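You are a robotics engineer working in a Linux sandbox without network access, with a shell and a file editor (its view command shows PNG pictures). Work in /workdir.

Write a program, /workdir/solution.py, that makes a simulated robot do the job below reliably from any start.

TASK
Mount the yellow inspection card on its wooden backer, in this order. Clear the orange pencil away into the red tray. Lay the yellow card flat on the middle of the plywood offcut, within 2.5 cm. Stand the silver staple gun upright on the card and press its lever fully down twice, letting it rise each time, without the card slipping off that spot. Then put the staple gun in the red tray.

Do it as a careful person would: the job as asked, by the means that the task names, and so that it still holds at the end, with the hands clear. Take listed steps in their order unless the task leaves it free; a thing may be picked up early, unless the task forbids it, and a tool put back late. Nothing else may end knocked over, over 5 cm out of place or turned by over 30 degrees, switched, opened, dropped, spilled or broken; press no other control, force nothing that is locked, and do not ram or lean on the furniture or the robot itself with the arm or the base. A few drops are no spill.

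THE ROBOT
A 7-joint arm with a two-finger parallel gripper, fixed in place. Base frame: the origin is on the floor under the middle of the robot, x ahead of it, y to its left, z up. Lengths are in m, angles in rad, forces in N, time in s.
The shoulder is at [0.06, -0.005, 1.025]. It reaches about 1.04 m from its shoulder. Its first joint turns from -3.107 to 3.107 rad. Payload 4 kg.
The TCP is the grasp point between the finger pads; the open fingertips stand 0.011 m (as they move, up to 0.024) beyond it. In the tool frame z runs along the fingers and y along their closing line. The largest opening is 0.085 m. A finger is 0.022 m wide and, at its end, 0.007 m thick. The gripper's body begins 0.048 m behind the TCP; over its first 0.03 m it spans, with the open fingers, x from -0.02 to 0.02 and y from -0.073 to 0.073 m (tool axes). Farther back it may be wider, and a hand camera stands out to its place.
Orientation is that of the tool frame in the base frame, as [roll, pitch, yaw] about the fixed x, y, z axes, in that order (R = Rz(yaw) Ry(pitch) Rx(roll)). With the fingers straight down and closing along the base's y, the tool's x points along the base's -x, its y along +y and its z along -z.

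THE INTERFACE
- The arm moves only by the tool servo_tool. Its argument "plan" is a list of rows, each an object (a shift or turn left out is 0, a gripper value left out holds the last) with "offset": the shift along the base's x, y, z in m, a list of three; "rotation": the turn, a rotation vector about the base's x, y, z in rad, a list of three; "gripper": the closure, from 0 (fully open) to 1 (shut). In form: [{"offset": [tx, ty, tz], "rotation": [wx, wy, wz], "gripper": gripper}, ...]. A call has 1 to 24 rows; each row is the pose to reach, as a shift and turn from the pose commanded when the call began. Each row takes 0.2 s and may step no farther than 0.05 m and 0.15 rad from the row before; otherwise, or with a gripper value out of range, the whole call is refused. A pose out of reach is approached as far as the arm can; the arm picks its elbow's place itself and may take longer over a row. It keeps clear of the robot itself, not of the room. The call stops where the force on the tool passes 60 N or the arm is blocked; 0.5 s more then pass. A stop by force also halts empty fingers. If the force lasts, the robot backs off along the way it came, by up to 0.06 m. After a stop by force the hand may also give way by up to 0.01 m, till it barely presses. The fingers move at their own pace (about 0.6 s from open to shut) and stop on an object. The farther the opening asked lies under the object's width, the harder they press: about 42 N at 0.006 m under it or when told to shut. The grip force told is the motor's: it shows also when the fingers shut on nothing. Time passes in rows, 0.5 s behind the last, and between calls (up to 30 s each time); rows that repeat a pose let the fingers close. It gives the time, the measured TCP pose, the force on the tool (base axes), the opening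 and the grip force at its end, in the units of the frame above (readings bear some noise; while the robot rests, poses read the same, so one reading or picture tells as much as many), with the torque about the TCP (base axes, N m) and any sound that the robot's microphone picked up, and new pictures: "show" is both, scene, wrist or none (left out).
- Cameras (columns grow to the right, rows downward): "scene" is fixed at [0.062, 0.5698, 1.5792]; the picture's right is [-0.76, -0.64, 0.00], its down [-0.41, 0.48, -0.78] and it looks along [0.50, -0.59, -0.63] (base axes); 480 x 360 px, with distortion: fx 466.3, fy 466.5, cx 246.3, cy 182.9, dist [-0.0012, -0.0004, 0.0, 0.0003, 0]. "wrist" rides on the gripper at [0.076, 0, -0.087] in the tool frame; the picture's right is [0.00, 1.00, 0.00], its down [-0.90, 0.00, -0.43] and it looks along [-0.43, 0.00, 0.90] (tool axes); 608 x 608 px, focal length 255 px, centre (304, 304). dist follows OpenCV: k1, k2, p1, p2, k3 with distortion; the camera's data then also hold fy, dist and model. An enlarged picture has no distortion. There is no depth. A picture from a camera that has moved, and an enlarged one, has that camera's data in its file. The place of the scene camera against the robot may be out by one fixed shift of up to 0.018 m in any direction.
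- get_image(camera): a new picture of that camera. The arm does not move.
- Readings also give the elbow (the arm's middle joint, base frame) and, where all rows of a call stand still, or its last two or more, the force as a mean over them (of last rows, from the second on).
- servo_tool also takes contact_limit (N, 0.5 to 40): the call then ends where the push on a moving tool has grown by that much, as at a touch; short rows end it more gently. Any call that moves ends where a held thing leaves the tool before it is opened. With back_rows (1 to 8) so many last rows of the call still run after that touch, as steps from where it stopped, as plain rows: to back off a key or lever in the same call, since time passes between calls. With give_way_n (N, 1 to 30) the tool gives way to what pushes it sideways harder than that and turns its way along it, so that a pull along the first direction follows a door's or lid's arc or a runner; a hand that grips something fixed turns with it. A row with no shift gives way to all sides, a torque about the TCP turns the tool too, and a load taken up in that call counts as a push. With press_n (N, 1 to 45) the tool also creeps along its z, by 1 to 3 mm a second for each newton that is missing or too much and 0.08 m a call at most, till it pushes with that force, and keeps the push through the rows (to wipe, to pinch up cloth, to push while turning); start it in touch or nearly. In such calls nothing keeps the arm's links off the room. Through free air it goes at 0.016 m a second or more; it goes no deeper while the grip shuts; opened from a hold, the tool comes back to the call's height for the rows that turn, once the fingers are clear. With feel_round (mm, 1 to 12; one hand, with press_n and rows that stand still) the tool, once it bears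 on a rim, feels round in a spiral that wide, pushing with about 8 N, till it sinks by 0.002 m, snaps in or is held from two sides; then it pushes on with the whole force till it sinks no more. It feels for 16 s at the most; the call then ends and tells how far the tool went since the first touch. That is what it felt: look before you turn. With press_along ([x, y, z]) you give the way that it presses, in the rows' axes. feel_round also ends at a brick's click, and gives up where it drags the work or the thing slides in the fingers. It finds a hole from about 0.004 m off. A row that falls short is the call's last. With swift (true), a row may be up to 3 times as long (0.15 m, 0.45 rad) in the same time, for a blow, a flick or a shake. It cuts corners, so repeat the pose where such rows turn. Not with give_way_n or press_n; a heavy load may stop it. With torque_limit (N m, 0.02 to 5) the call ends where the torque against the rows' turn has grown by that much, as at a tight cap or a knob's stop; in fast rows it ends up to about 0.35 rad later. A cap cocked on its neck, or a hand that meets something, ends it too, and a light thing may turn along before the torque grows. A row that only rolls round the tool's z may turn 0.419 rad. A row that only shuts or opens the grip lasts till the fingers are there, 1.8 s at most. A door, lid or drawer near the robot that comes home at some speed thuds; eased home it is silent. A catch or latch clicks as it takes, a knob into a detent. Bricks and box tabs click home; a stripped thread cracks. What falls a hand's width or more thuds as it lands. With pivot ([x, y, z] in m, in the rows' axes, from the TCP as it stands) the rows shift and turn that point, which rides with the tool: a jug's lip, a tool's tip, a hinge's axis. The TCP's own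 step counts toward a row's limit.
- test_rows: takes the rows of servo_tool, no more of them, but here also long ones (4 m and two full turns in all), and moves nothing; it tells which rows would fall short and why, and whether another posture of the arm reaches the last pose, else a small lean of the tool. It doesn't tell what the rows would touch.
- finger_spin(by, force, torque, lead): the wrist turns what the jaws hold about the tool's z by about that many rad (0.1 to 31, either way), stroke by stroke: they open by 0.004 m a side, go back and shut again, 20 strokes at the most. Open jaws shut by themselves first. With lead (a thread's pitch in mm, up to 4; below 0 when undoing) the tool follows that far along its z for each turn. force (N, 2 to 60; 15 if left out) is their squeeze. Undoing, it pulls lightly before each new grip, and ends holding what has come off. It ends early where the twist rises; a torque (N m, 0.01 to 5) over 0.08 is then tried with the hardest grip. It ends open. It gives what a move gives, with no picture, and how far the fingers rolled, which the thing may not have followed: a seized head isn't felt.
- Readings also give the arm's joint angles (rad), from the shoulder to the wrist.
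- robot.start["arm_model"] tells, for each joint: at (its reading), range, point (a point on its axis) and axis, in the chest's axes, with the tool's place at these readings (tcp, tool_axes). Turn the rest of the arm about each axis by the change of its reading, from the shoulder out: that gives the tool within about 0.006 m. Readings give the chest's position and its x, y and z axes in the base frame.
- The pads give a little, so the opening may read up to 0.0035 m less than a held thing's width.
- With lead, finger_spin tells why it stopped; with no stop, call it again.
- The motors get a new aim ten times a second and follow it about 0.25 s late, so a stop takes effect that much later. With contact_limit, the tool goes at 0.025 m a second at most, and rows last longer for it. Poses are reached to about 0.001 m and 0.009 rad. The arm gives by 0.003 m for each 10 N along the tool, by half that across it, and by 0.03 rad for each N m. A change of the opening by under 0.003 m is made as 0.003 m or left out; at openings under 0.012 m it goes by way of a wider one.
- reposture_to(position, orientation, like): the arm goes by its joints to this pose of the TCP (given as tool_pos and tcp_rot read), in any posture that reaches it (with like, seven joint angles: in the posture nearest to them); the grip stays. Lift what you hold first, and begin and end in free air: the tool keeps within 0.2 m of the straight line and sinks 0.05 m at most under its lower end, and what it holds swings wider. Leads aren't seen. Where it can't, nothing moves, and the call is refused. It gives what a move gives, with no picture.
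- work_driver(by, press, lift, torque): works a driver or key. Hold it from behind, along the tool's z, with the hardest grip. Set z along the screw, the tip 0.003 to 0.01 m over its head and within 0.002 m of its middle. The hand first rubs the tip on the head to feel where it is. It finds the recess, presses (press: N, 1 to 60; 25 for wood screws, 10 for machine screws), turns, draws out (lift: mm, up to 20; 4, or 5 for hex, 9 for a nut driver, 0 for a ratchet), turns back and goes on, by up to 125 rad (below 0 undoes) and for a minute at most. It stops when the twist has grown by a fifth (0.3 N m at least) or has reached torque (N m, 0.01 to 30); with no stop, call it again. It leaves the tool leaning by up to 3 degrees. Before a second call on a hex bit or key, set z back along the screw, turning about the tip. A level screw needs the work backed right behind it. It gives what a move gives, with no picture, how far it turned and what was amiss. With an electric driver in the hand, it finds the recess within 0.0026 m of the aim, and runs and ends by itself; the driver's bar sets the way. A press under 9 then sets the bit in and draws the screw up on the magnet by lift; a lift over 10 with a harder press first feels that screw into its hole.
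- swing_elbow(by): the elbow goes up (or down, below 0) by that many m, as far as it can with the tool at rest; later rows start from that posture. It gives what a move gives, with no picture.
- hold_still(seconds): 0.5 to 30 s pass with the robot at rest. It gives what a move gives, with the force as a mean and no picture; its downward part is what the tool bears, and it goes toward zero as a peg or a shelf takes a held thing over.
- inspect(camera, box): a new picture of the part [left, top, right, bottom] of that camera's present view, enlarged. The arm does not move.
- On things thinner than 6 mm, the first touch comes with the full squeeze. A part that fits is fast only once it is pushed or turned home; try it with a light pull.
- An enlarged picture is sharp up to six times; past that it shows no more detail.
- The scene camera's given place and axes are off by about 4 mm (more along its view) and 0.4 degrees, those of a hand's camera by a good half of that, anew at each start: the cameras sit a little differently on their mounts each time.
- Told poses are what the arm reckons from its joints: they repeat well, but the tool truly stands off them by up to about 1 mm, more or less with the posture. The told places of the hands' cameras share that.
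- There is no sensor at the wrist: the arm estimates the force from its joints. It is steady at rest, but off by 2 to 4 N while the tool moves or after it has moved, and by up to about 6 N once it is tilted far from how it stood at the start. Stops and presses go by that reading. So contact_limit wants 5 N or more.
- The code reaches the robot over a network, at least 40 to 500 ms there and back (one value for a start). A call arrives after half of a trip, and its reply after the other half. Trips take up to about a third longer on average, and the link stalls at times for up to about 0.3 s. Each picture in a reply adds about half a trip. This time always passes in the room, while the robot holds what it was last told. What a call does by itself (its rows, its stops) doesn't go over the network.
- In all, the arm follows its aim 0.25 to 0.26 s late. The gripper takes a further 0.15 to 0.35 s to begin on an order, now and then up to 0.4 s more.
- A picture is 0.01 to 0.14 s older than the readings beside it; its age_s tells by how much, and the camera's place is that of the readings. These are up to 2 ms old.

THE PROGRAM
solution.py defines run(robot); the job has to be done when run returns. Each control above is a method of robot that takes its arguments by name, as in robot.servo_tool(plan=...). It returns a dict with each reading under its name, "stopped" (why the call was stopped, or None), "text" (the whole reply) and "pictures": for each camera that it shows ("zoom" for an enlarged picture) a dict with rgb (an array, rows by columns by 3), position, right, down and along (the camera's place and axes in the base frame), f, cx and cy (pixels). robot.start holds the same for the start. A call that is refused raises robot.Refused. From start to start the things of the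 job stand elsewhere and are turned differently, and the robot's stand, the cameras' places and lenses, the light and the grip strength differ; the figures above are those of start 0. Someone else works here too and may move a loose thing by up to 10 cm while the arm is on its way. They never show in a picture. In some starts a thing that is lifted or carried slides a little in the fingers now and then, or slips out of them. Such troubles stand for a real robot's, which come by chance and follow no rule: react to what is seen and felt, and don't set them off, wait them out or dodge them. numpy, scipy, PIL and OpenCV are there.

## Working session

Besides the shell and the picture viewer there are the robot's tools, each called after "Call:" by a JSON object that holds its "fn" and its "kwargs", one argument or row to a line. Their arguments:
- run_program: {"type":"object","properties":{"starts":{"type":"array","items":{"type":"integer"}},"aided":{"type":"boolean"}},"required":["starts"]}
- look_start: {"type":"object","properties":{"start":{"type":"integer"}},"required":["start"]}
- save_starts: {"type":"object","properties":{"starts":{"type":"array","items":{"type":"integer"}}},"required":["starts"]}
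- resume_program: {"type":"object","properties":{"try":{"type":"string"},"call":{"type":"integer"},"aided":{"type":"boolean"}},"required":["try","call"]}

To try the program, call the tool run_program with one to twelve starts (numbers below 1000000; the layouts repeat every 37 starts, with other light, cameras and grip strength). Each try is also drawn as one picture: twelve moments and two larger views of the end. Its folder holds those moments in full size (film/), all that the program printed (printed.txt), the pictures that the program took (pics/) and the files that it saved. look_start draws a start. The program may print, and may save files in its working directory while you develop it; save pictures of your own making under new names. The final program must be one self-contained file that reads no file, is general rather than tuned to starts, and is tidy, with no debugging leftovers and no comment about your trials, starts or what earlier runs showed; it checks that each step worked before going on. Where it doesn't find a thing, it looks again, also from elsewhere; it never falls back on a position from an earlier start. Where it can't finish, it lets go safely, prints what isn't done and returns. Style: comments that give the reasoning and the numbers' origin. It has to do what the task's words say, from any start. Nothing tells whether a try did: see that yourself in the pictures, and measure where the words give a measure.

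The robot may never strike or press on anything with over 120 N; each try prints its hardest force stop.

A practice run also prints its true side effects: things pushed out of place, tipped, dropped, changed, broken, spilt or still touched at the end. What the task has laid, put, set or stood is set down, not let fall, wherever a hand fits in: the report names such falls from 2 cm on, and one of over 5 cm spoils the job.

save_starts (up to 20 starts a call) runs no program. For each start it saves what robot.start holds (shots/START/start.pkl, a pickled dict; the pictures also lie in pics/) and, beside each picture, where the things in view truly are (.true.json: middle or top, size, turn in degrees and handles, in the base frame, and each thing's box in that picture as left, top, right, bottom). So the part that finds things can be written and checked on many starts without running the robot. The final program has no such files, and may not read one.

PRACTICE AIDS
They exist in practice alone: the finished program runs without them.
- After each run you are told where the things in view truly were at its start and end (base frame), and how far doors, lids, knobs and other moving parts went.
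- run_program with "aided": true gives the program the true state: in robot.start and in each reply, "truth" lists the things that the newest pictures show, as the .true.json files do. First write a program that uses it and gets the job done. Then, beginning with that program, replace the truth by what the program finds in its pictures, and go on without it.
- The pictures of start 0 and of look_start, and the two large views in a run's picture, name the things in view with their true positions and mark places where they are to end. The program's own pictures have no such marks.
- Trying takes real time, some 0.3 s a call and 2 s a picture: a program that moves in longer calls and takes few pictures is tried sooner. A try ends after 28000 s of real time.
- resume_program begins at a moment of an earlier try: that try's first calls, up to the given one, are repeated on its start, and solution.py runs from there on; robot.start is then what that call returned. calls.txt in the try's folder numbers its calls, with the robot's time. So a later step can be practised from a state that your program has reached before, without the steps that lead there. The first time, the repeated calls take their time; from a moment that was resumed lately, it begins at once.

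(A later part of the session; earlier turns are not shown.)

View /tmp/m.png

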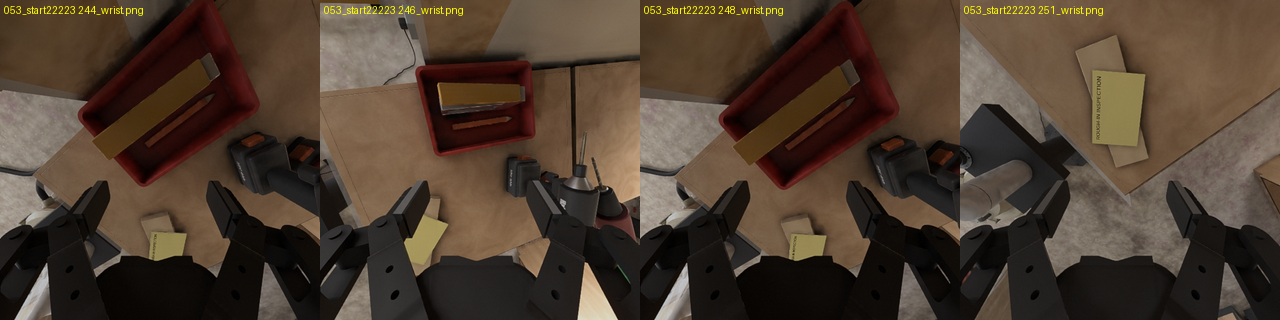

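```bash
cd /workdir && sed -n 1,520p solution.py
```

```text
"""Mount the yellow inspection card on its plywood backer.

The pencil goes into the tray. The card is wider than the jaws open, so it is slid
over the bench's edge, taken by its faces and laid on the plywood. The staple gun
is stood on it, fired twice and put in the tray.

Every place comes from the wrist camera (an outline of known size is fitted to the
pictures) and every height is confirmed by touch. Each step is a loop: look, act,
look again. That also covers things that were moved meanwhile or that slipped.
Units are m, rad and N; places are in the robot's base frame.
"""
from collections import Counter, namedtuple
from contextlib import suppress

import cv2
import numpy as np
from scipy import ndimage, optimize
from scipy.spatial.transform import Rotation

UP = np.array([0.0, 0.0, 1.0])

# Measured sizes of the things: length, width, height.
PENCIL = (0.204, 0.014, 0.008)    # its 154 mm orange part, and room for the point at either end
CARD = (0.140, 0.100, 0.003)
PLYWOOD = (0.243, 0.080, 0.018)
TRAY = (0.269, 0.189, 0.060)
TRAY_FLOOR = (0.236, 0.156, 0.004)
GUN = (0.180, 0.030, 0.100)
SIZES = {"pencil": PENCIL, "card": CARD, "plywood": PLYWOOD, "tray": TRAY, "gun": GUN}

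# The gun in its own axes (u towards the nose, h up from its sole).
LEVER_FRONT = (0.070, 0.110)      # (u, h) of the two ends of the raised lever's top
LEVER_REAR = (-0.089, 0.144)
GUN_BLOCKS = [                    # u from, u to, half width, h to
    (-0.090, 0.090, 0.015, 0.100),    # frame
    (-0.080, -0.020, 0.025, 0.008),   # rubber foot
    (0.020, 0.072, 0.015, 0.122),     # the sloping lever, as three steps
    (-0.030, 0.020, 0.015, 0.133),
    (-0.090, -0.030, 0.015, 0.144)]

OPEN = 0.085                      # the largest opening of the jaws


class GiveUp(Exception):
    """The job cannot be carried on; the message says why."""


# ------------------------------------------------------------------ geometry

def heading(angle):
    return np.array([np.cos(angle), np.sin(angle), 0.0])


def about(axis, angle):
    return Rotation.from_rotvec(np.asarray(axis, float) * angle).as_matrix()


def wrapped(angle, period=2 * np.pi):
    return (angle + period / 2) % period - period / 2


def flat_distance(a, b):
    return float(np.hypot(a[0] - b[0], a[1] - b[1]))


def grid(*axes):
    """All combinations of the given coordinates, one point per row."""
    return np.stack(np.meshgrid(*axes, indexing="ij"), -1).reshape(-1, len(axes))


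class Place(namedtuple("Place", "x y z yaw")):
    """Where a thing rests: the middle of its underside and the way its length points."""

    @property
    def point(self):
        return np.array(self[:3])

    def to_base(self, local):
        return np.asarray(local, float) @ about(UP, self.yaw).T + self.point

    def to_local(self, points):
        return (np.asarray(points, float) - self.point) @ about(UP, self.yaw)

    def shifted(self, along=0.0, across=0.0, up=0.0, turn=0.0):
        return Place(*self.to_base([along, across, up]), self.yaw + turn)

    def matches(self, other):
        """Whether two sightings agree within twice the camera's error of up to 6 mm."""
        return flat_distance(self, other) < 0.012 and abs(wrapped(self.yaw - other.yaw)) < 0.15


class Pose(namedtuple("Pose", "p R")):
    """The TCP's position and the tool's axes (the columns of R)."""

    def moved(self, shift):
        return Pose(self.p + shift, self.R)

    def raised(self, height):
        return self.moved(UP * height)

    def angle_to(self, other):
        return Rotation.from_matrix(other.R @ self.R.T).magnitude()


def downward(camera_side, lean=0.0):
    """Fingers down and the camera (tool x) towards the heading camera_side.

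    A positive lean tips the wrist towards the camera's side.
    """
    return about(UP, camera_side) @ about([0, 1, 0], lean) @ np.diag([1.0, -1.0, -1.0])


def sideways(direction, roll):
    """Level fingers along a heading, one above the other.

    roll is +1 or -1: the camera is then on the left or on the right.
    """
    return about(UP, direction) @ np.array([[0, 0, 1], [roll, 0, 0], [0, roll, 0]], float)


def between(a, b, step, turn):
    """Evenly spaced poses after a up to b, as arrays of positions and axes."""
    rotation = Rotation.from_matrix(b.R @ a.R.T).as_rotvec()
    count = max(1, np.linalg.norm(b.p - a.p) / step, np.linalg.norm(rotation) / turn)
    t = np.linspace(0, 1, int(np.ceil(count)) + 1)[1:, None]
    return a.p + t * (b.p - a.p), Rotation.from_rotvec(t * rotation).as_matrix() @ a.R


def fingertip(opening):
    """How far the fingertips stand beyond the TCP.

    They swing on 57.5 mm links, from 11 mm (open) to 24 mm (shut).
    """
    return np.sqrt(0.0575 ** 2 - (opening / 2 - 0.0057) ** 2) - 0.033


def lowest_tip(R, opening):
    """From the TCP to the middle of the fingertips' lowest edge, for a tool with the axes R."""
    half = np.array([0.011, opening / 2 + 0.007])
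    return R @ [*(-half * np.clip(R[2, :2] * 20, -1, 1)), fingertip(opening)]


def hand_balls(opening, fingers=True):
    """Balls (x, y, z, radius in the tool's axes) that cover the hand and the wrist.

    Fingers, knuckles and camera follow the robot's data; the rest is measured in pictures.
    """
    tip, pad = fingertip(opening), opening / 2
    balls = [(0, 0, -0.105, 0.040), (0, 0, -0.145, 0.045), (0, 0, -0.19, 0.045),
             (0, 0, -0.23, 0.045), (0, 0, -0.27, 0.045), (0, 0, -0.309, 0.047),
             (0.086, 0, -0.102, 0.024),                     # the camera
             (-0.038, 0, -0.100, 0.021)]                    # the box opposite it
    for side in (-1, 1):
        balls.append((0.064, side * 0.028, -0.152, 0.026))  # the white module
        for x in (-0.007, 0.007):
            balls += [(x, side * (0.050 + 0.08 * opening), -0.070 - 0.2 * opening, 0.012),
                      (x, side * (0.035 + 0.33 * opening), -0.050 - 0.15 * opening, 0.011),
                      (x, side * (pad + 0.020), tip - 0.051, 0.011)]
            if fingers:
                balls += [(x, side * (pad + 0.0065), tip - 0.022, 0.007),
                          (x, side * (pad + 0.0035), tip - 0.004, 0.004)]
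    return np.array(balls)


def outline(size, spacing=0.025):
    """Points round the underside of a block of this size, in its own axes."""
    xs, ys = (np.linspace(-s / 2, s / 2, int(np.ceil(s / spacing)) + 1) for s in size[:2])
    return np.vstack([grid(xs, ys[[0, -1]], [0.0]), grid(xs[[0, -1]], ys[1:-1], [0.0])])


GUN_POINTS = np.vstack([
    outline(GUN, 0.03),                               # sole
    outline(GUN, 0.03) + [0, 0, 0.07],                # top bar
    grid([-0.08, -0.02], [-0.025, 0.025], [0]),       # rubber foot
    grid([0.09], [-0.015, 0.015], [0.1]),             # top of the nose
    grid([-0.09], [-0.015, 0.015], [0.144])])         # end of the lever


# ------------------------------------------------------------------ the arm

class Arm:
    """The robot's calls, its newest readings and its postures."""

    def __init__(self, robot):
        self.robot = robot
        self.read(robot.start)
        model = robot.start["arm_model"]
        joints = np.array(model["point"])
        self.shoulder = np.array(robot.start["chest position"]) + [*joints[0, :2], joints[1, 2]]
        self.upper_arm = np.linalg.norm(joints[3] - joints[1])
        self.forearm = np.linalg.norm(joints[5] - joints[3])
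        self.hand = np.linalg.norm(np.array(model["tcp"]) - joints[5])
        # Plans stay 0.1 rad inside the joints' ranges, and 0.3 rad away from a
        # stretched elbow or wrist, where small tool moves need large joint moves.
        self.low, self.high = np.array(model["range"]).T + [[0.1], [-0.1]]
        self.low[[3, 5]] = 0.3

    def read(self, reply):
        """Keep the readings of a reply."""
        self.pose = Pose(np.array(reply["tool_pos"]),
                         Rotation.from_euler("xyz", reply["tcp_rot"]).as_matrix())
        self.joints = np.array(reply["joint angles"])
        self.elbow = np.array(reply["elbow"])
        self.opening = reply["gripper_width"]
        self.force = np.array(reply["wrist_force"])
        self.stopped = reply["stopped"]

    def bearing(self, point):
        return np.arctan2(*(point - self.shoulder)[1::-1])

    def postures(self, p, R):
        """Joint angles, elbows and wrists for tool poses, with the elbow straight up.

        The joints turn about z, y, -z, y, -z, y, -z of the stretched arm. Their
        offsets of about a centimetre are left out: this only serves for planning.
        """
        wrist = p - self.hand * R[:, :, 2]
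        x, y, z = (wrist - self.shoulder).T
        a, b = self.upper_arm, self.forearm
        bend = (x * x + y * y + z * z - a * a - b * b) / (2 * a * b)
        q = np.zeros((len(p), 7))
        q[:, 0] = np.arctan2(y, x)
        q[:, 3] = np.arccos(np.clip(bend, -1, 1)) - np.maximum(bend - 1, 0)
        q[:, 1] = (np.arctan2(np.hypot(x, y), z)
                   - np.arctan2(b * np.sin(q[:, 3]), a + b * np.cos(q[:, 3])))
        upper = Rotation.from_euler("ZY", q[:, :2]).as_matrix()
        lower = Rotation.from_euler("ZY", np.c_[q[:, 0], q[:, 1] + q[:, 3]]).as_matrix()
        rest = lower.transpose(0, 2, 1) @ R * [-1, -1, 1]
        q[:, 4] = -np.arctan2(rest[:, 1, 2], rest[:, 0, 2])
        q[:, 5] = np.arccos(np.clip(rest[:, 2, 2], -1, 1))
        q[:, 6] = -np.arctan2(rest[:, 2, 1], -rest[:, 2, 0])
        return q, self.shoulder + a * upper[:, :, 2], wrist

    def posture(self, pose):
        return self.postures(pose.p[None], pose.R[None])[0][0]

    def reaching(self, pose):
        """The pose with its wrist leant back towards the robot as far as the reach requires."""
        axis = heading(self.bearing(pose.p) - np.pi / 2)
        stretch = abs(self.upper_arm + self.forearm * np.exp(1j * (self.low[3] + 0.1)))
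        for lean in np.arange(0, 0.6, 0.02):
            R = about(axis, lean) @ pose.R
            if np.linalg.norm(pose.p - self.hand * R[:, 2] - self.shoulder) < stretch:
                break
        return Pose(pose.p, R)

    def reposture(self, pose):
        """Go to a pose by the joints, into the posture that the plans assume."""
        try:
            self.read(self.robot.reposture_to(
                position=pose.p.tolist(),
                orientation=Rotation.from_matrix(pose.R).as_euler("xyz").tolist(),
                like=self.posture(pose).tolist()))
        except self.robot.Refused:
            return False
        return not self.stopped

    def raise_elbow(self):
        """The servo lets the elbow drift sideways; the plans have it straight up."""
        wanted = self.postures(self.pose.p[None], self.pose.R[None])[1][0]
        if np.linalg.norm(wanted - self.elbow) > 0.06:
            rise = max(wanted[2] - self.elbow[2], 0) + 0.01
            with suppress(self.robot.Refused):
                self.read(self.robot.swing_elbow(by=float(rise)))

    def servo(self, shifts, rotations=None, opening=None, **options):
        """One servo_tool call; the rows count from the present commanded pose."""
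        plan = [{"offset": [float(v) for v in shift]} for shift in shifts]
        for i, row in enumerate(plan):
            if rotations is not None:
                row["rotation"] = [float(v) for v in rotations[i]]
            if opening is not None:
                row["gripper"] = float(np.clip(1 - opening / OPEN, 0, 1))
        self.read(self.robot.servo_tool(plan=plan, **options))
        return not self.stopped

    def follow(self, poses, step=0.025, **options):
        """Go through these poses in straight legs, 12 rows a call. False if stopped.

        A row may step 0.05 m and 0.15 rad; half that shift cuts corners less.
        """
        legs = [between(a, b, step, 0.14) for a, b in zip([self.pose] + poses, poses)]
        p, R = (np.concatenate(part) for part in zip(*legs))
        for first in range(0, len(p), 12):
            start, rows = self.pose, slice(first, first + 12)
            if not self.servo(p[rows] - start.p,
                              Rotation.from_matrix(R[rows] @ start.R.T).as_rotvec(), **options):
                return False
            aim = Pose(p[rows][-1], R[rows][-1])
            if np.linalg.norm(self.pose.p - aim.p) > 0.008 or self.pose.angle_to(aim) > 0.05:
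                # The servo chose an elbow that ran a joint into its end.
                if "contact_limit" in options or not self.reposture(aim):
                    return False
            elif step > 0.02:
                self.raise_elbow()
        return True

    def feel(self, goal, step=0.002, springy=False):
        """Creep towards a pose. True if something was touched on the way.

        6 N is just above the force reading's error, and 2 mm a row keeps the push
        that builds up during the arm's 0.25 s lag under about 10 N more. A stop is
        only believed when it comes twice at one place, unless the thing is springy.
        """
        for again in range(6):
            start = self.pose.p
            self.follow([goal], min(step, 0.002) if again else step, contact_limit=6)
            if not self.stopped:
                return False
            if springy or again and np.linalg.norm(self.pose.p - start) < 0.002:
                break
        return True

    def grip(self, opening):
        """Set the opening and wait a second, till the fingers have got there."""
        self.servo(np.zeros((5, 3)), opening=opening)


# ------------------------------------------------------------------ keeping clear

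class Room:
    """What is known of the workplace, and how near points come to it."""

    def __init__(self):
        self.top = None       # the height of the bench top
        self.edge = None      # a Place on its front edge, heading out over the floor
        self.end = None       # the free end of that edge, as a coordinate across it
        self.things = {}      # name: Place
        self.clutter = None   # (corner, cell size, distances) for everything else

    def inside_edge(self, points):
        """How far points lie behind the bench's front edge."""
        return -self.edge.to_local(points)[..., 0]

    def inside(self, name, points):
        """How far points lie inside a thing's outline, seen from above."""
        offsets = abs(self.things[name].to_local(points)[..., :2])
        return (np.divide(SIZES[name][:2], 2) - offsets).min(-1)

    def over(self, name, points):
        """Whether all these points lie over a thing."""
        return name in self.things and bool((self.inside(name, points) > 0).all())

    def blocks(self, skip):
        """Obstacles as (Place, lower corner, upper corner) in the Place's axes.

        skip names what is left out: things, "bench" or "tray's inside".
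        """
        blocks = []
        if self.edge is not None:
            def furniture(out_from, out_to, from_end, up_from, up_to):
                span = sorted([self.end - np.sign(self.end) * from_end, -np.sign(self.end) * 2.0])
                blocks.append((self.edge._replace(z=self.top), (out_from, span[0], up_from),
                               (out_to, span[1], up_to)))
            # The bench's measured build, counted from its front edge, free end and top.
            # Wall and cupboard have 15 mm added, as the elbow strays from its planned place.
            if "bench" not in skip:
                furniture(-0.60, 0.000, 0.00, -0.9, 0.000)
            furniture(-0.10, 0.022, 0.00, -0.9, -0.033)   # drawer fronts
            furniture(-0.10, 0.058, 0.00, -0.9, -0.090)   # their handles
            furniture(-0.90, -0.560, 0.215, -0.9, 1.50)   # the wall behind it
            furniture(-0.60, -0.185, 0.375, 0.50, 1.50)   # the cupboard on that wall
        elif self.top is not None:
            blocks.append((Place(0, 0, self.top, 0), (0.2, -2, -0.9), (2, 2, 0)))
        for name, place in self.things.items():
            if name in skip:
                continue
            if name == "gun":
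                blocks += [(place, (u0, -half, 0), (u1, half, h)) for u0, u1, half, h in GUN_BLOCKS]
            elif name == "tray" and "tray's inside" in skip:
                (a, b, h), (c, d, _) = np.multiply([TRAY, TRAY_FLOOR], [0.5, 0.5, 1])
                blocks += [(place, (-a, -b, 0), (-c, b, h)), (place, (c, -b, 0), (a, b, h)),
                           (place, (-a, -b, 0), (a, -d, h)), (place, (-a, d, 0), (a, b, h))]
            else:
                a, b, h = SIZES[name]
                blocks.append((place, (-a / 2, -b / 2, 0), (a / 2, b / 2, h)))
        return blocks

    def gauge(self, skip=()):
        """A function that gives the distance from points to the nearest obstacle."""
        blocks = self.blocks(skip)
        middles = np.array([at.to_base(np.add(low, high) / 2) for at, low, high in blocks])
        halves = np.array([np.subtract(high, low) / 2 for _, low, high in blocks])
        cos, sin = np.array([heading(at.yaw)[:2] for at, _, _ in blocks]).T

        def distance(points):
            x, y, z = (points[..., i, None] - middles[:, i] for i in range(3))
            a = np.abs(x * cos + y * sin) - halves[:, 0]
            b = np.abs(y * cos - x * sin) - halves[:, 1]
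            c = np.abs(z) - halves[:, 2]
            outside = np.sqrt(np.maximum(a, 0) ** 2 + np.maximum(b, 0) ** 2 + np.maximum(c, 0) ** 2)
            nearest = (outside + np.minimum(np.maximum(np.maximum(a, b), c), 0)).min(-1)
            if self.clutter is not None:
                corner, cell, field = self.clutter
                cells = np.moveaxis((points - corner) / cell, -1, 0)
                clutter = ndimage.map_coordinates(field, cells, order=1, cval=1)
                nearest = np.minimum(nearest, clutter)
            return nearest
        return distance


Rating = namedtuple("Rating", "cost gap")
LEAST_GAP = -0.012    # the outlines of hand and clutter err on the large side by up to this much


class Planner:
    """Rates tool paths for clearance and reach, and searches for good ones.

    A cost of 1 weighs as much as a metre's detour. Costs only put the options in
    order; whether an option may be used at all hangs on its least gap.
    """

    COMFORT = 0.025   # a gap that swallows the errors of sight, arm and corner cutting

    def __init__(self, arm, room):
        self.arm, self.room = arm, room
        self.random = np.random.default_rng(0)
        self.bumps = []   # poses in which the hand met something that the Room does not have

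    def rate_samples(self, p, R, balls, gauge):
        """The Rating of closely spaced poses; a path out of reach has a gap of -1."""
        arm = self.arm
        q, elbow, wrist = arm.postures(p, R)
        hand = p[:, None] + balls[:, :3] @ R.transpose(0, 2, 1)
        links = elbow[:, None] + np.linspace(0, 0.8, 5)[:, None] * (wrist - elbow)[:, None]
        gaps = np.hstack([gauge(hand) - balls[:, 3], gauge(links) - 0.05]).min(1)
        # The robot's own column: 0.12 m round the shoulder's axis stays free.
        column = np.hypot(*np.moveaxis(hand[..., :2] - arm.shoulder[:2], -1, 0)) - balls[:, 3]
        gaps = np.minimum(gaps, column.min(1) - 0.12)
        q[:, 4:] = np.unwrap(q[:, 4:], axis=0)
        beyond = np.maximum(arm.low - q, q - arm.high).max()
        tight = np.maximum(1 - gaps / self.COMFORT, 0) ** 2
        cost = 2 * tight.max() + tight.mean() + 5 * max(beyond + 0.1, 0)
        for bump in self.bumps:    # shunned within a hand's radius and 0.45 rad (a trace of 2.8)
            alike = (R * bump.R).sum((1, 2)) > 2.8
            cost += 2 * np.any(alike & (np.linalg.norm(p - bump.p, axis=1) < 0.045))
        return Rating(cost + 10, -1.0) if beyond > 0 else Rating(cost, gaps.min())

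    def rate(self, poses, balls, gauge):
        """The Rating of the straight moves through these poses."""
        legs = [(poses[0].p[None], poses[0].R[None])]
        legs += [between(a, b, 0.015, 0.15) for a, b in zip(poses, poses[1:])]
        return self.rate_samples(*(np.concatenate(part) for part in zip(*legs)), balls, gauge)

    def effort(self, pose):
        """A small cost for the joint travel to a pose, to choose among equals."""
        return 0.05 * np.abs(self.arm.posture(pose) - self.arm.joints).max()

    def route(self, goal, opening, load=None, skip=()):
        """The poses of the best path found from here to goal; None if it is not free.

        The path has three free corners, each a position and the share of the turn
        done by then. They start from a few plain shapes and are then shaken at
        random, keeping what helps. load is the points of a held thing in the
        tool's axes: it is kept low and over the bench, in case it slips out.
        """
        start, room = self.arm.pose, self.room
        gauge = room.gauge(skip)
        balls = hand_balls(opening)
        if load is not None:
            balls = np.vstack([balls, np.c_[load, np.zeros(len(load))]])
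        turned = self.turning(start, goal, keep_level=load is not None)
        # A free path keeps 3 mm off everything, unless one of its ends is tighter still.
        least = min(0.006, *(self.rate([end], balls, gauge).gap for end in (start, goal))) - 0.003

        def samples(corners):
            """Positions and axes every 0.02 m or 0.135 rad after the start; the path's length."""
            knots = np.vstack([[*start.p, 0], corners, [*goal.p, 1]])
            steps = np.diff(knots, axis=0)
            lengths = np.linalg.norm(steps[:, :3], axis=1)
            counts = np.maximum(lengths / 0.02, np.abs(steps[:, 3]) * turned.angle / 0.135)
            marks = np.concatenate([i + np.linspace(0, 1, int(n) + 2)[1:]
                                    for i, n in enumerate(counts)])
            path = np.column_stack([np.interp(marks, range(len(knots)), k) for k in knots.T])
            return path[:, :3], turned(path[:, 3]), lengths.sum() + 0.1 * np.abs(steps[:, 3]).sum()

        def rated(corners):
            p, R, length = samples(corners)
            cost, gap = self.rate_samples(p, R, balls, gauge)
            if load is not None:
                held = p[:, None] + load @ R.transpose(0, 2, 1)
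                cost += 4 * (held[..., 2].min(1) - room.top).mean()
                cost += 10 * np.maximum(0.03 - room.inside_edge(held.mean(1)), 0).mean()
            return Rating(cost + length, gap), corners

        def finished(rating, corners):
            poses = [Pose(p, R) for p, R in zip(*samples(corners)[:2])]
            return poses if rating.gap > max(least, LEAST_GAP) else None

        shares = np.array([0.25, 0.5, 0.75])
        line = start.p + shares[:, None] * (goal.p - start.p)
        best = rated(np.c_[line, shares])
        if best[0].gap >= self.COMFORT and load is None:
            return finished(*best)
        shapes = [best]
        ends = np.array([start.p, (start.p + goal.p) / 2, goal.p])
        for rise in (0.0, 0.03, 0.07, 0.12, 0.18):
            for inward in (0.0, 0.1, 0.25):     # the air near the robot is the emptiest
                corners = ends + inward * (self.arm.shoulder - ends) * [[0.3], [1], [0.3]]
                corners[:, 2] = ends[:, 2].max() + rise
                shapes.append(rated(np.c_[corners, [0, 0.5, 1]]))
        shapes.sort(key=lambda shape: shape[0].cost)
        for rating, corners in shapes[:4]:
            for spread in np.geomspace(0.08, 0.01, 120):
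                shake = self.random.normal(size=(3, 4)) * [1, 1, 0.6, 4] * spread
                shaken = corners + shake * (self.random.random((3, 1)) < 0.6)
                shaken[:, 3] = np.clip(shaken[:, 3], 0, 1)
                rating, corners = min((rating, corners), rated(shaken), key=lambda r: r[0].cost)
            best = min(best, (rating, corners), key=lambda r: r[0].cost)
            if best[0].gap > 0.6 * self.COMFORT:
                break
        return finished(*best)

    def turning(self, start, goal, keep_level):
        """The tool's axes as a function of the share of the turn from start to goal.

        The last joint cannot pass its end, so the turn may have to go the long way
        round: about the vertical if something is held, else about the tool's z.
        """
        rotation = Rotation.from_matrix(goal.R @ start.R.T).as_rotvec()
```

```bash
cd /workdir && sed -n 520,1000p solution.py
```

```text
        rotation = Rotation.from_matrix(goal.R @ start.R.T).as_rotvec()
        p, R = between(start, goal, 0.02, 0.1)
        wrist = np.unwrap(np.r_[self.arm.joints[6], self.arm.postures(p, R)[0][:, 6]])
        extra = 2 * np.pi * np.round(wrist[-1] / (2 * np.pi))
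        in_base, in_tool = (-extra * UP, 0 * UP) if keep_level else (0 * UP, extra * UP)

        def turned(shares):
            first, second, third = (Rotation.from_rotvec(np.outer(shares, part)).as_matrix()
                                    for part in (in_base, rotation, in_tool))
            return first @ second @ start.R @ third
        turned.angle = np.linalg.norm(in_base + rotation + start.R @ in_tool)
        return turned

# ------------------------------------------------------------------ seeing

CAMERA = np.array([0.076, 0.0, -0.087])    # the wrist camera's place in the tool's axes

# The left half of the open hand in the wrist picture, with 6 pixels to spare.
# However far the jaws shut, they stay under row 325.
OPEN_HAND = np.array([(0, 462), (38, 424), (78, 424), (122, 414), (144, 390), (184, 341),
                      (213, 339), (221, 378), (200, 440), (204, 492), (230, 481), (304, 481),
                      (304, 608), (0, 608)])
ABOVE_HAND = 325


def slab(length, width, heights, radius=0.0):
    """The corners of a level slab whose upright edges may be rounded."""
    return np.array([np.sign(heading(a)) * [length / 2 - radius, width / 2 - radius, 0]
                     + radius * heading(a) + h * UP
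                     for a in np.radians(np.arange(15, 360, 30)) for h in heights])


LEVER_TOP = np.array([[u, side, h] for u, h in (LEVER_FRONT, LEVER_REAR)
                      for side in (-0.0157, 0.0157)])

# What is looked for of each thing: the corners of a convex body of one colour.
BODIES = {
    "tray": np.vstack([slab(*TRAY[:2], (TRAY[2],), 0.018), slab(0.251, 0.165, (0.0,), 0.012)]),
    "plywood": slab(*PLYWOOD[:2], (PLYWOOD[2],)),
    "card": slab(*CARD[:2], (CARD[2],)),
    "pencil": slab(0.154, PENCIL[1], (0.002, PENCIL[2] - 0.001)),
    "gun": np.vstack([LEVER_TOP, LEVER_TOP - [0.002, 0, 0.008]])}

# The likenesses that fall off at each thing's border.
CUES = {name: [name] for name in BODIES} | {"card": ["card", "glare"]}


def ramp(values, zero, one):
    return np.clip((values - zero) / (one - zero), 0, 1)


def grown(mask, pixels):
    return cv2.dilate(mask.astype(np.uint8), np.ones((2 * pixels + 1,) * 2, np.uint8)) > 0


def wood_tones(tones):
    """The bench's tones: the commonest brown, where deeper ones count more than the floor's."""
    warm, yellow, _ = tones.T
    brown = (abs(warm - yellow) < 0.25) * np.exp(4 * np.minimum(warm + yellow, 1.3))
    steps = np.arange(0.2, 0.8, 0.02)
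    counts = np.histogram2d(warm, yellow, (steps, steps), weights=brown)[0]
    counts = ndimage.gaussian_filter(counts, 1.5)
    peak = steps[list(np.unravel_index(counts.argmax(), counts.shape))] + 0.01
    weights = np.exp(-(((tones[:, :2] - peak) / 0.08) ** 2).sum(1)) + 1e-12
    return (weights @ tones / weights.sum()).astype(np.float32)


class View:
    """One wrist picture: where points appear in it, and how much each pixel is like each thing."""

    def __init__(self, picture, held=None):
        self.position = np.array(picture["position"])
        self.axes = np.array([picture[axis] for axis in ("right", "down", "along")])
        self.f, self.centre = picture["f"], np.array([picture["cx"], picture["cy"]]) - 0.5
        # The logit undoes the camera's tone curve. Light and colour cast then only add
        # to the tones, so they drop out against the bench's own tones.
        self.rgb = rgb = cv2.GaussianBlur(picture["rgb"].astype(np.float32), (0, 0), 0.7)
        red, green, blue = np.moveaxis(np.log((rgb + 4) / (320 - rgb)), -1, 0)
        tones = np.dstack([red - green, green - blue, green])
        warm, yellow, light = np.moveaxis(tones - wood_tones(tones[::4, ::4].reshape(-1, 3)), -1, 0)
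        # Measured (warm, yellow): card (-0.12, 0.45), lever (0.15, 0.47), pencil (0.75, 0.2),
        # tray (0.9, -0.2), floor (-0.2, -0.25). Each limit lies midway between two of these.
        amber, orange = warm - 0.2 * (yellow - 0.45), yellow - 0.15 * warm
        self.like = like = {
            "card": (ramp(yellow - 0.3 * warm, 0.12, 0.28) * ramp(yellow, 0.0, 0.1)
                     * ramp(amber, 0.07, -0.01)),
            "gun": (ramp(yellow, 0.12, 0.26) * ramp(amber, -0.01, 0.07)
                    * ramp(yellow - warm, -0.2, -0.05)),
            "tray": ramp(warm, 0.3, 0.55) * ramp(warm - yellow, 0.55, 0.8),
            "wood": ramp(abs(yellow), 0.26, 0.16) * ramp(abs(yellow - warm), 0.3, 0.2),
            "warm": np.clip(warm + yellow, -0.6, 0.0)}
        # The pencil is told from the tray by the tray's own tone, which is -0.33 as a
        # rule and -0.2 at most. Where red meets yellow or brown, the blur leaves a thin
        # orange line, which is wiped out.
        orange -= min(np.median(np.r_[orange[like["tray"] > 0.5], np.full(2000, -0.33)]), -0.2)
        like["pencil"] = cv2.morphologyEx(
            ramp(warm, 0.25, 0.45) * ramp(orange, 0.13, 0.29) * ramp(warm - yellow, 0.1, 0.25),
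            cv2.MORPH_OPEN, np.ones((3, 3)))
        # The plywood has the bench's colour, but is about 0.3 lighter. NaN means hidden.
        like["plywood"] = np.where(grown(like["wood"] < 0.3, 1), np.nan, light / 0.3)
        # The lever's blurred rim has the card's tone.
        like["card"][grown(cv2.blur(like["gun"], (5, 5)) > 0.7, 4)] = np.nan
        # In strong light the card's red and green reach the camera's limit (230 to 255) and
        # its yellow fades to white. It then still has more blue than the bench round it.
        # Other things are white too, so a bright patch only counts with some yellow in it.
        bright = ramp(rgb[..., 1], 205, 225)
        patches = ndimage.label(bright)[0]
        yellowish = np.bincount(patches.ravel(), like["card"].ravel() > 0.9) > 50
        like["glare"] = bright * np.maximum(blue, 0) * yellowish[patches]
        # Tools are grey or dark red and darker than the bench; their bits are thin lines.
        self.dark = (yellow < -0.22) & (light < -0.1) & (like["tray"] < 0.3)
        self.lines, self.thick_lines = (
            np.abs(rgb - cv2.medianBlur(picture["rgb"], size)).max(-1) > 0.13 * (rgb.max(-1) + 40)
            for size in (11, 31))

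        self.hidden = np.zeros(green.shape, np.uint8)
        if held is None:
            cv2.fillPoly(self.hidden, [OPEN_HAND, OPEN_HAND * [-1, 1] + [green.shape[1], 0]], 1)
        else:
            self.hidden[ABOVE_HAND:] = 1
            self.hidden |= grown(self.silhouette(held), 6)
        for image in like.values():
            image[self.hidden > 0] = np.nan

    def depth(self, points):
        return np.maximum((points - self.position) @ self.axes[2], 0.01)

    def project(self, points):
        across = (points - self.position) @ self.axes[:2].T
        return self.centre + self.f * across / self.depth(points)[..., None]

    def silhouette(self, points):
        """The pixels covered by the convex body with these corners."""
        hull = cv2.convexHull(np.round(self.project(points)).astype(np.int32))
        return cv2.fillConvexPoly(np.zeros(self.rgb.shape[:2], np.uint8), hull, 1) > 0

    @staticmethod
    def sample(image, pixels):
        """The image at a table of pixel positions; NaN outside it."""
        return cv2.remap(image, pixels.astype(np.float32), None, cv2.INTER_LINEAR,
                         borderValue=(np.nan,) * 3)

    def above(self, name, points):
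        """The likeness to a thing at a table of points."""
        return self.sample(self.like[name], self.project(points))

    def edges(self, name, place, reach):
        """Look for the thing's border within reach of where it would be.

        Returns 100 points of the border in the thing's axes, the border's normals in the
        picture, the pixels found (NaN for none) and which of the points are in sight.
        """
        body = BODIES[name]
        corners = self.project(place.to_base(body))
        ring = cv2.convexHull(corners.astype(np.float32), returnPoints=False)[:, 0]
        ring = np.append(ring, ring[0])
        marks = np.cumsum(np.r_[0, np.linalg.norm(np.diff(body[ring], axis=0), axis=1)])
        at = (np.arange(100) + 0.5) / 100 * marks[-1]
        points = np.column_stack([np.interp(at, marks, column) for column in body[ring].T])
        sides = np.diff(corners[ring], axis=0)[np.searchsorted(marks, at) - 1]
        normals = sides[:, ::-1] * [1, -1] / (np.linalg.norm(sides, axis=1)[:, None] + 1e-9)
        pixels = self.project(place.to_base(points))
        span = int(np.clip(reach * self.f / self.depth(place.to_base(body)).mean(), 3, 40))
        steps = np.arange(-span - 1.5, span + 2, 0.5)
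        across = pixels[:, None] + steps[:, None] * normals[:, None]
        profiles = np.array([self.sample(self.like[cue], across) for cue in CUES[name]])
        drop, steps = (profiles[..., :-6] - profiles[..., 6:]).max(0), steps[3:-3]
        in_sight = np.isfinite(drop[:, abs(steps) <= 1]).all(1)
        drop = np.maximum(np.nan_to_num(drop), 0)
        best = np.argmax(drop * (1 - 0.4 * (steps / span) ** 2), axis=1)
        # The likeness tells which edge it is; the plain colours tell exactly where.
        colours = self.sample(self.rgb, across)
        change = np.nan_to_num(((colours[:, 1:-5] - colours[:, 5:-1]) ** 2).sum(-1))
        weight = change * (abs(steps - steps[best, None]) <= 2.5) + 1e-9
        found = pixels + normals * ((weight @ steps) / weight.sum(1))[:, None]
        found[drop[np.arange(100), best] < 0.3] = np.nan
        return points, normals, found, in_sight


# share: the part of the border in sight that the picture confirms; count: how many
# points of it that is; doubt: by how much the place could be off, given those points.
Fit = namedtuple("Fit", "place share count doubt")


def fit_border(name, views, place, reaches, z_doubt):
    """Move a thing till its border lies on the pictures' edges, looking ever more narrowly.

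    This is least squares on x, y, z and yaw, held loosely to the first guess, in which
    points count less the farther they miss.
    """
    start = np.array(place)
    slack = np.array([0.03, 0.03, z_doubt, 0.3])
    for reach in reaches:
        seen = [(view, *view.edges(name, place, reach)) for view in views]

        def misses(values):
            at = Place(*values)
            return np.concatenate([((view.project(at.to_base(points)) - found) * normals).sum(1)
                                   for view, points, normals, found, _ in seen])
        values = np.array(place)
        for scale in reach * np.array([600, 400, 300, 200]) + 0.5:
            miss = misses(values)
            slopes = np.nan_to_num([(misses(values + 1e-4 * unit) - miss) / 1e-4
                                    for unit in np.eye(4)]).T
            weights = np.nan_to_num(1 / (1 + (miss / scale) ** 2) ** 2)
            # Neighbouring points err alike, so ten of them count as one measurement.
            firmness = 0.1 * slopes.T @ (weights[:, None] * slopes) + np.diag(slack ** -2)
            pull = 0.1 * slopes.T @ (weights * np.nan_to_num(miss)) + (values - start) / slack ** 2
            values = values - np.linalg.solve(firmness, pull)
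        place = Place(*values)
    points, in_sight = (np.concatenate([item[i] for item in seen]) for i in (1, 4))
    # The short ends alone fix the place lengthwise, so their few points count for more.
    size = np.ptp(BODIES[name], axis=0)[:2]
    at_end = np.argmax(abs(points[:, :2] - BODIES[name][:, :2].mean(0)) / size, axis=1) == 0
    worth = in_sight * np.where(at_end, np.sqrt(size[0] / size[1]), 1)
    leeway = np.repeat([1 + 0.0008 * view.f / view.depth(place.to_base(BODIES[name])).mean()
                        for view in views], 100)
    count = worth @ np.nan_to_num(1 / (1 + (misses(values) / leeway) ** 2))
    doubt = np.sqrt(np.diag(np.linalg.inv(firmness)) @ [1, 1, 0, 0.05 ** 2])
    return Fit(place, count / (worth.sum() + 5), count, doubt)


def level_table(xs, ys):
    return grid(xs, ys, [0.0]).reshape(len(xs), len(ys), 3)


def plane(middle, reach, cell):
    """A square table of level points round a point."""
    steps = cell * np.arange(-(reach // cell), reach // cell + 1)
    return middle + level_table(steps, steps)


def guesses(name, views, middle, reach, count):
    """The likeliest Places for a thing within reach of the point middle.

    The pictures are redrawn as seen from above. For every place and turn, the edges
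    that face the right way are summed along the four sides of the thing's outline.
    """
    cell, body = 0.005, BODIES[name]
    half = np.ptp(body, axis=0)[:2] / 2
    top = body[body[:, 2] >= np.median(body[:, 2]), 2].mean()
    points = plane(middle, reach + half[1], cell)
    slopes = np.array([np.gradient(view.above(cue, points + top * UP))
                       for view in views for cue in CUES[name]])
    seen = np.isfinite(slopes).all(1).sum(0)
    slopes = np.nan_to_num(slopes)
    window = plane(np.zeros(3), np.hypot(*half) + 3 * cell, cell)
    yaws = np.radians(np.arange(0, 180, 5))
    scores = np.zeros((len(yaws), *seen.shape), np.float32)
    for score, yaw in zip(scores, yaws):
        for quarter in range(4):
            side = Place(0, 0, 0, yaw + quarter * np.pi / 2)
            out, along, _ = np.moveaxis(side.to_local(window), -1, 0)
            half_out, half_along = np.roll(half, quarter)
            line = np.exp(-((out - half_out) / 0.006) ** 2) * (abs(along) < half_along)
            cos, sin = heading(side.yaw)[:2].astype(np.float32)
            drop = ramp(-cos * slopes[:, 0] - sin * slopes[:, 1], 0.15, 0.45).sum(0) / (seen + 0.5)
            score += cv2.filter2D(drop.astype(np.float32), -1, line)
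    turns, best = yaws[np.argmax(scores, 0)], np.max(scores, 0)
    for _ in range(count):
        peak = np.unravel_index(best.argmax(), best.shape)
        yield Place(*points[peak], turns[peak])
        best[np.linalg.norm(points - points[peak], axis=-1) < 0.025] = -np.inf


def bench_height(views, middle):
    """The level at which the pictures agree best on where the card is."""
    levels = middle[2] + np.arange(-0.40, 0.10, 0.01)
    agreement = []
    for level in levels:
        points = plane(np.r_[middle[:2], level], 1.1, 0.01)
        cards = np.nan_to_num([view.above("card", points) for view in views])
        agreement.append((cards.sum(0) ** 2 - (cards ** 2).sum(0)).sum() / (cards.sum() + 1))
    return levels[np.argmax(agreement)]


def warmth(views, points):
    """How warm the colour is at a table of points: the floor is greyer than the bench."""
    seen = np.array([view.above("warm", points) for view in views])
    return np.ma.masked_invalid(seen).mean(0)


def rough_edge(views, card, shoulder):
    """The longest edge of the bench within 0.25 m of the card, and its end by the robot."""
    best = -np.inf, None
    out, along = np.arange(-0.08, 0.29, 0.01), np.arange(-0.5, 0.5, 0.025)
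    for yaw in np.radians(np.arange(0, 360, 2)):
        table = warmth(views, card._replace(yaw=yaw).to_base(level_table(out, along)))
        drop = (table[:-2] - table[2:]).filled(0).sum(1)
        drop = np.convolve(drop, [1, 2, 1], "same")
        if drop.max() > best[0]:
            best = drop.max(), card._replace(yaw=yaw).shifted(out[1 + drop.argmax()])
    edge = best[1]
    along = np.sign(edge.to_local(shoulder)[1]) * np.arange(0.1, 0.9, 0.01)
    table = warmth(views, edge.to_base(level_table(np.arange(-0.5, -0.02, 0.01), along)))
    drop = (table[:, :-4] - table[:, 4:]).filled(0).sum(0)
    return edge, along[2 + np.convolve(drop, [1, 2, 1], "same").argmax()]


def exact_edge(views, edge, reach):
    """The line where the wood first ends, seen from the bench; None if there is none.

    The drawer under the top is of the same wood and stands out farther, but a dark
    line parts the two.
    """
    out, along = np.arange(-reach - 0.005, reach + 0.005, 0.001), np.arange(-0.4, 0.4, 0.002)
    table = edge.to_base(level_table(out, along))
    marks = []
    for view in views:
        pixels = view.project(table)
        colour = np.log(view.sample(view.rgb, pixels) + 10).reshape(len(out), -1, 10, 3).mean(2)
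        wood = view.sample(view.like["wood"], pixels).reshape(len(out), -1, 10).mean(2)
        change = np.linalg.norm(colour[4:] - colour[:-4], axis=-1)
        highest = ndimage.maximum_filter1d(np.nan_to_num(change), 5, axis=0)
        for i, first in enumerate(((change > 0.1) & (change >= highest)).argmax(0)):
            in_sight = np.isfinite(wood[:first + 5, i]).all()
            if first > 2 and in_sight and (wood[:first - 1, i] > 0.5).all():
                marks.append((out[first + 2], along[10 * i + 5]))
    if len(marks) < 6:
        return None
    offset, along = np.transpose(marks)
    lines = grid(out, np.arange(-1, 1, 0.02) * reach / 0.5)
    votes = np.exp(-((offset - lines[:, :1] - lines[:, 1:] * along) / 0.002) ** 2).sum(1)
    shift, slope = lines[(votes * (1 - 0.1 * abs(lines[:, 1]) * 0.5 / reach)).argmax()]
    return edge.shifted(shift, turn=-slope) if votes.max() > max(5, 0.3 * len(marks)) else None


class Clutter:
    """Whatever else stands on the bench, as the cubes that no picture shows to be empty.

    A cube is empty once the bench or one of the job's things was seen through it. It
    counts as filled if it hid the bench in two pictures and was never seen to be empty.
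    """

    CELL = 0.01

    def __init__(self, room, shoulder):
        self.room = room
        self.base = room.top    # the cubes stay put when the bench's height is corrected
        steps = np.arange(-1.0, 1.2, self.CELL)
        ground = grid(steps, steps, [0.0]) + [*shoulder[:2], room.top]
        ground = ground[self.on_bench(ground) & (np.linalg.norm(ground - shoulder, axis=1) < 1.1)]
        # Under 3 cm, print and shadows would pass for things.
        heights = np.arange(0.03, 0.305, self.CELL)
        self.cubes = (ground[:, None] + heights[:, None] * UP).reshape(-1, 3)
        self.votes = np.zeros(len(self.cubes))

    def on_bench(self, points):
        room = self.room
        out, across, _ = room.edge.to_local(points).T
        return (out < -0.015) & (out > -0.55) & (across / room.end < 1 - 0.025 / abs(room.end))

    def carve(self, *views):
        for view in views:
            self.see_through(view)
        self.room.clutter = self.distances()

    def see_through(self, view):
        """Drop the cubes that a picture shows to be empty; vote for those that hide the bench."""
        things = self.room.things

        def shape(name, points, margin):
            if name not in things:
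                return np.zeros_like(view.dark)
            return grown(view.silhouette(things[name].to_base(points)), margin)
        pixels = view.project(self.cubes)
        inside = np.flatnonzero(((pixels > 0) & (pixels < len(view.dark) - 1)).all(1))
        cubes, (column, row) = self.cubes[inside], np.round(pixels[inside]).astype(int).T
        radius = np.minimum(0.7 * self.CELL * view.f / view.depth(cubes), 7)

        def covers(mask):
            return ndimage.distance_transform_edt(~mask)[row, column] < radius
        # The gun is as grey as any tool. It tells nothing, except that the air
        # above it is empty if its lever shows in full.
        hand = view.hidden > 0
        gun, lever = shape("gun", GUN_POINTS, 3), shape("gun", BODIES["gun"], 0)
        in_full = (view.like["gun"][lever] > 0.5).sum() > 0.8 * lever.sum()
        unknown = covers(hand) | covers(gun) & ~(in_full & (cubes[:, 2] > self.room.top + 0.16))
        printed = np.any([shape(name, BODIES[name], 4)
                          for name in ("card", "pencil", "plywood")], axis=0)
        red = (view.like["tray"] > 0.3) & ~shape("tray", BODIES["tray"], 4) & ~printed
        dark = covers((view.dark | red) & ~hand & ~gun)
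        lines = covers(view.lines & ~hand & ~gun & ~printed)
        # Within 0.2 m a 6 mm bit is 8 pixels wide or more.
        unknown |= covers(view.thick_lines & ~printed) & (view.depth(cubes) < 0.2)
        self.votes[inside] += np.maximum(dark, 0.5 * lines)
        keep = np.ones(len(self.cubes), bool)
        keep[inside[~(dark | lines | unknown)]] = False
        # Shadows cling to the job's own things, and other things keep a finger's width off them.
        for name, margin in (("gun", [0.02, 0.025, 0.06]), ("tray", 0.015)):
            if name in things:
                reach = np.array(SIZES[name]) * [0.5, 0.5, 1] + margin
                keep &= (abs(things[name].to_local(self.cubes)) > reach).any(1)
        self.cubes, self.votes = self.cubes[keep], self.votes[keep]

    def distances(self):
        """A corner, the cell size and a table of distances to the filled cubes."""
        cubes = self.cubes[self.votes >= 2]
        if not len(cubes):
            return None
        corner = np.r_[cubes[:, :2].min(0) - 0.12, self.base - 0.02]
        cells = np.round((cubes - corner) / self.CELL).astype(int)
        filled = np.zeros(cells.max(0) + 12, bool)
        filled[tuple(cells.T)] = True
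        # A real thing stands on the bench, on more than a label's or a seam's few cubes.
        # The lowest cubes are in layer 5, and what is under them counts as filled too.
        # A gap of one cube is bridged, as a thin part may vanish before a seam.
        labels, count = ndimage.label(ndimage.maximum_filter(filled, 2), np.ones((3, 3, 3)))
        labels *= filled
        filled &= (np.bincount(labels[..., 5].ravel(), minlength=count + 1) >= 25)[labels]
        filled[..., :5] = filled[..., 5:6]
        if not filled.any():
            return None
        return corner, self.CELL, ndimage.distance_transform_edt(~filled, self.CELL)


class Eyes:
    """Keeps the Room up to date from the wrist camera's pictures."""

    def __init__(self, robot, room, shoulder):
        self.robot, self.room, self.shoulder = robot, room, shoulder
        self.clutter = None
        self.top_doubt = 0.015    # by how much the bench's height may be off
        self.edge_sure = False    # whether two measurements have agreed on its edge

    def snap(self, held=None):
        """Take a picture; held is the points of a thing in the hand."""
        return View(self.robot.get_image(camera="wrist")["pictures"]["wrist"], held)

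    def level_under(self, name, point):
        """The height of what a thing at this point would rest on."""
        room = self.room
        if name not in ("tray", "plywood"):
            if room.over("tray", point):
                return room.top + TRAY_FLOOR[2]
            if room.over("plywood", point):
                return room.top + PLYWOOD[2] + CARD[2] * (name == "gun")
        return room.top

    def best_fit(self, name, views, starts):
        """Fit the thing from each of these places, and prefer the one where it was."""
        known = self.room.things.get(name)
        if name == "gun":    # the same lever with the nose at its other end
            starts = starts + [start.shifted(LEVER_FRONT[0] + LEVER_REAR[0], turn=np.pi)
                               for start in starts]
        rated = []
        for start in starts:
            place = fit_border(name, views, start, (0.025, 0.012, 0.006), 0.015).place
            # The apparent size gives the height to 7 mm; what is well above that lies on something.
            level = self.level_under(name, place.point)
            resting = place.z < level + 0.011
            z = level if resting else place.z
            fit = fit_border(name, views, place._replace(z=z), (0.008, 0.004), 0.004)
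            place, score = fit.place._replace(z=z), fit.count * fit.share * (1 if resting else 0.7)
            if known is not None:
                if name != "gun":    # the others look the same either way round
                    place = place._replace(yaw=known.yaw + wrapped(place.yaw - known.yaw, np.pi))
                score *= 1.3 if place.matches(known) else 1
            rated.append((score, fit._replace(place=place)))
        return max(rated)[1]

    def search(self, views):
        """Find everything anew in pictures of the whole bench. Returns what was not found.

        The search covers the 1.1 m square ahead of the robot, which is about its reach.
        A thing counts as found if well over half of its border in sight is confirmed.
        """
        room = self.room
        ahead = self.shoulder[:2] + [0.5, 0]
        if room.edge is None:
            middle = np.r_[ahead, bench_height(views, self.shoulder)]
            fits = [fit_border("card", views, start, (0.02, 0.012, 0.006), 0.015)
                    for start in guesses("card", views, middle, 0.55, 3)]
            card = max(fits, key=lambda fit: fit.count)
            if card.share < 0.5:
                return ["card"]
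            room.top = card.place.z
            edge, room.end = rough_edge(views, card.place, self.shoulder)
            # The drawer's handles stand out by 58 mm, so the rough edge errs outwards.
            room.edge = exact_edge(views, edge.shifted(-0.02), 0.05)
            if room.edge is None:
```

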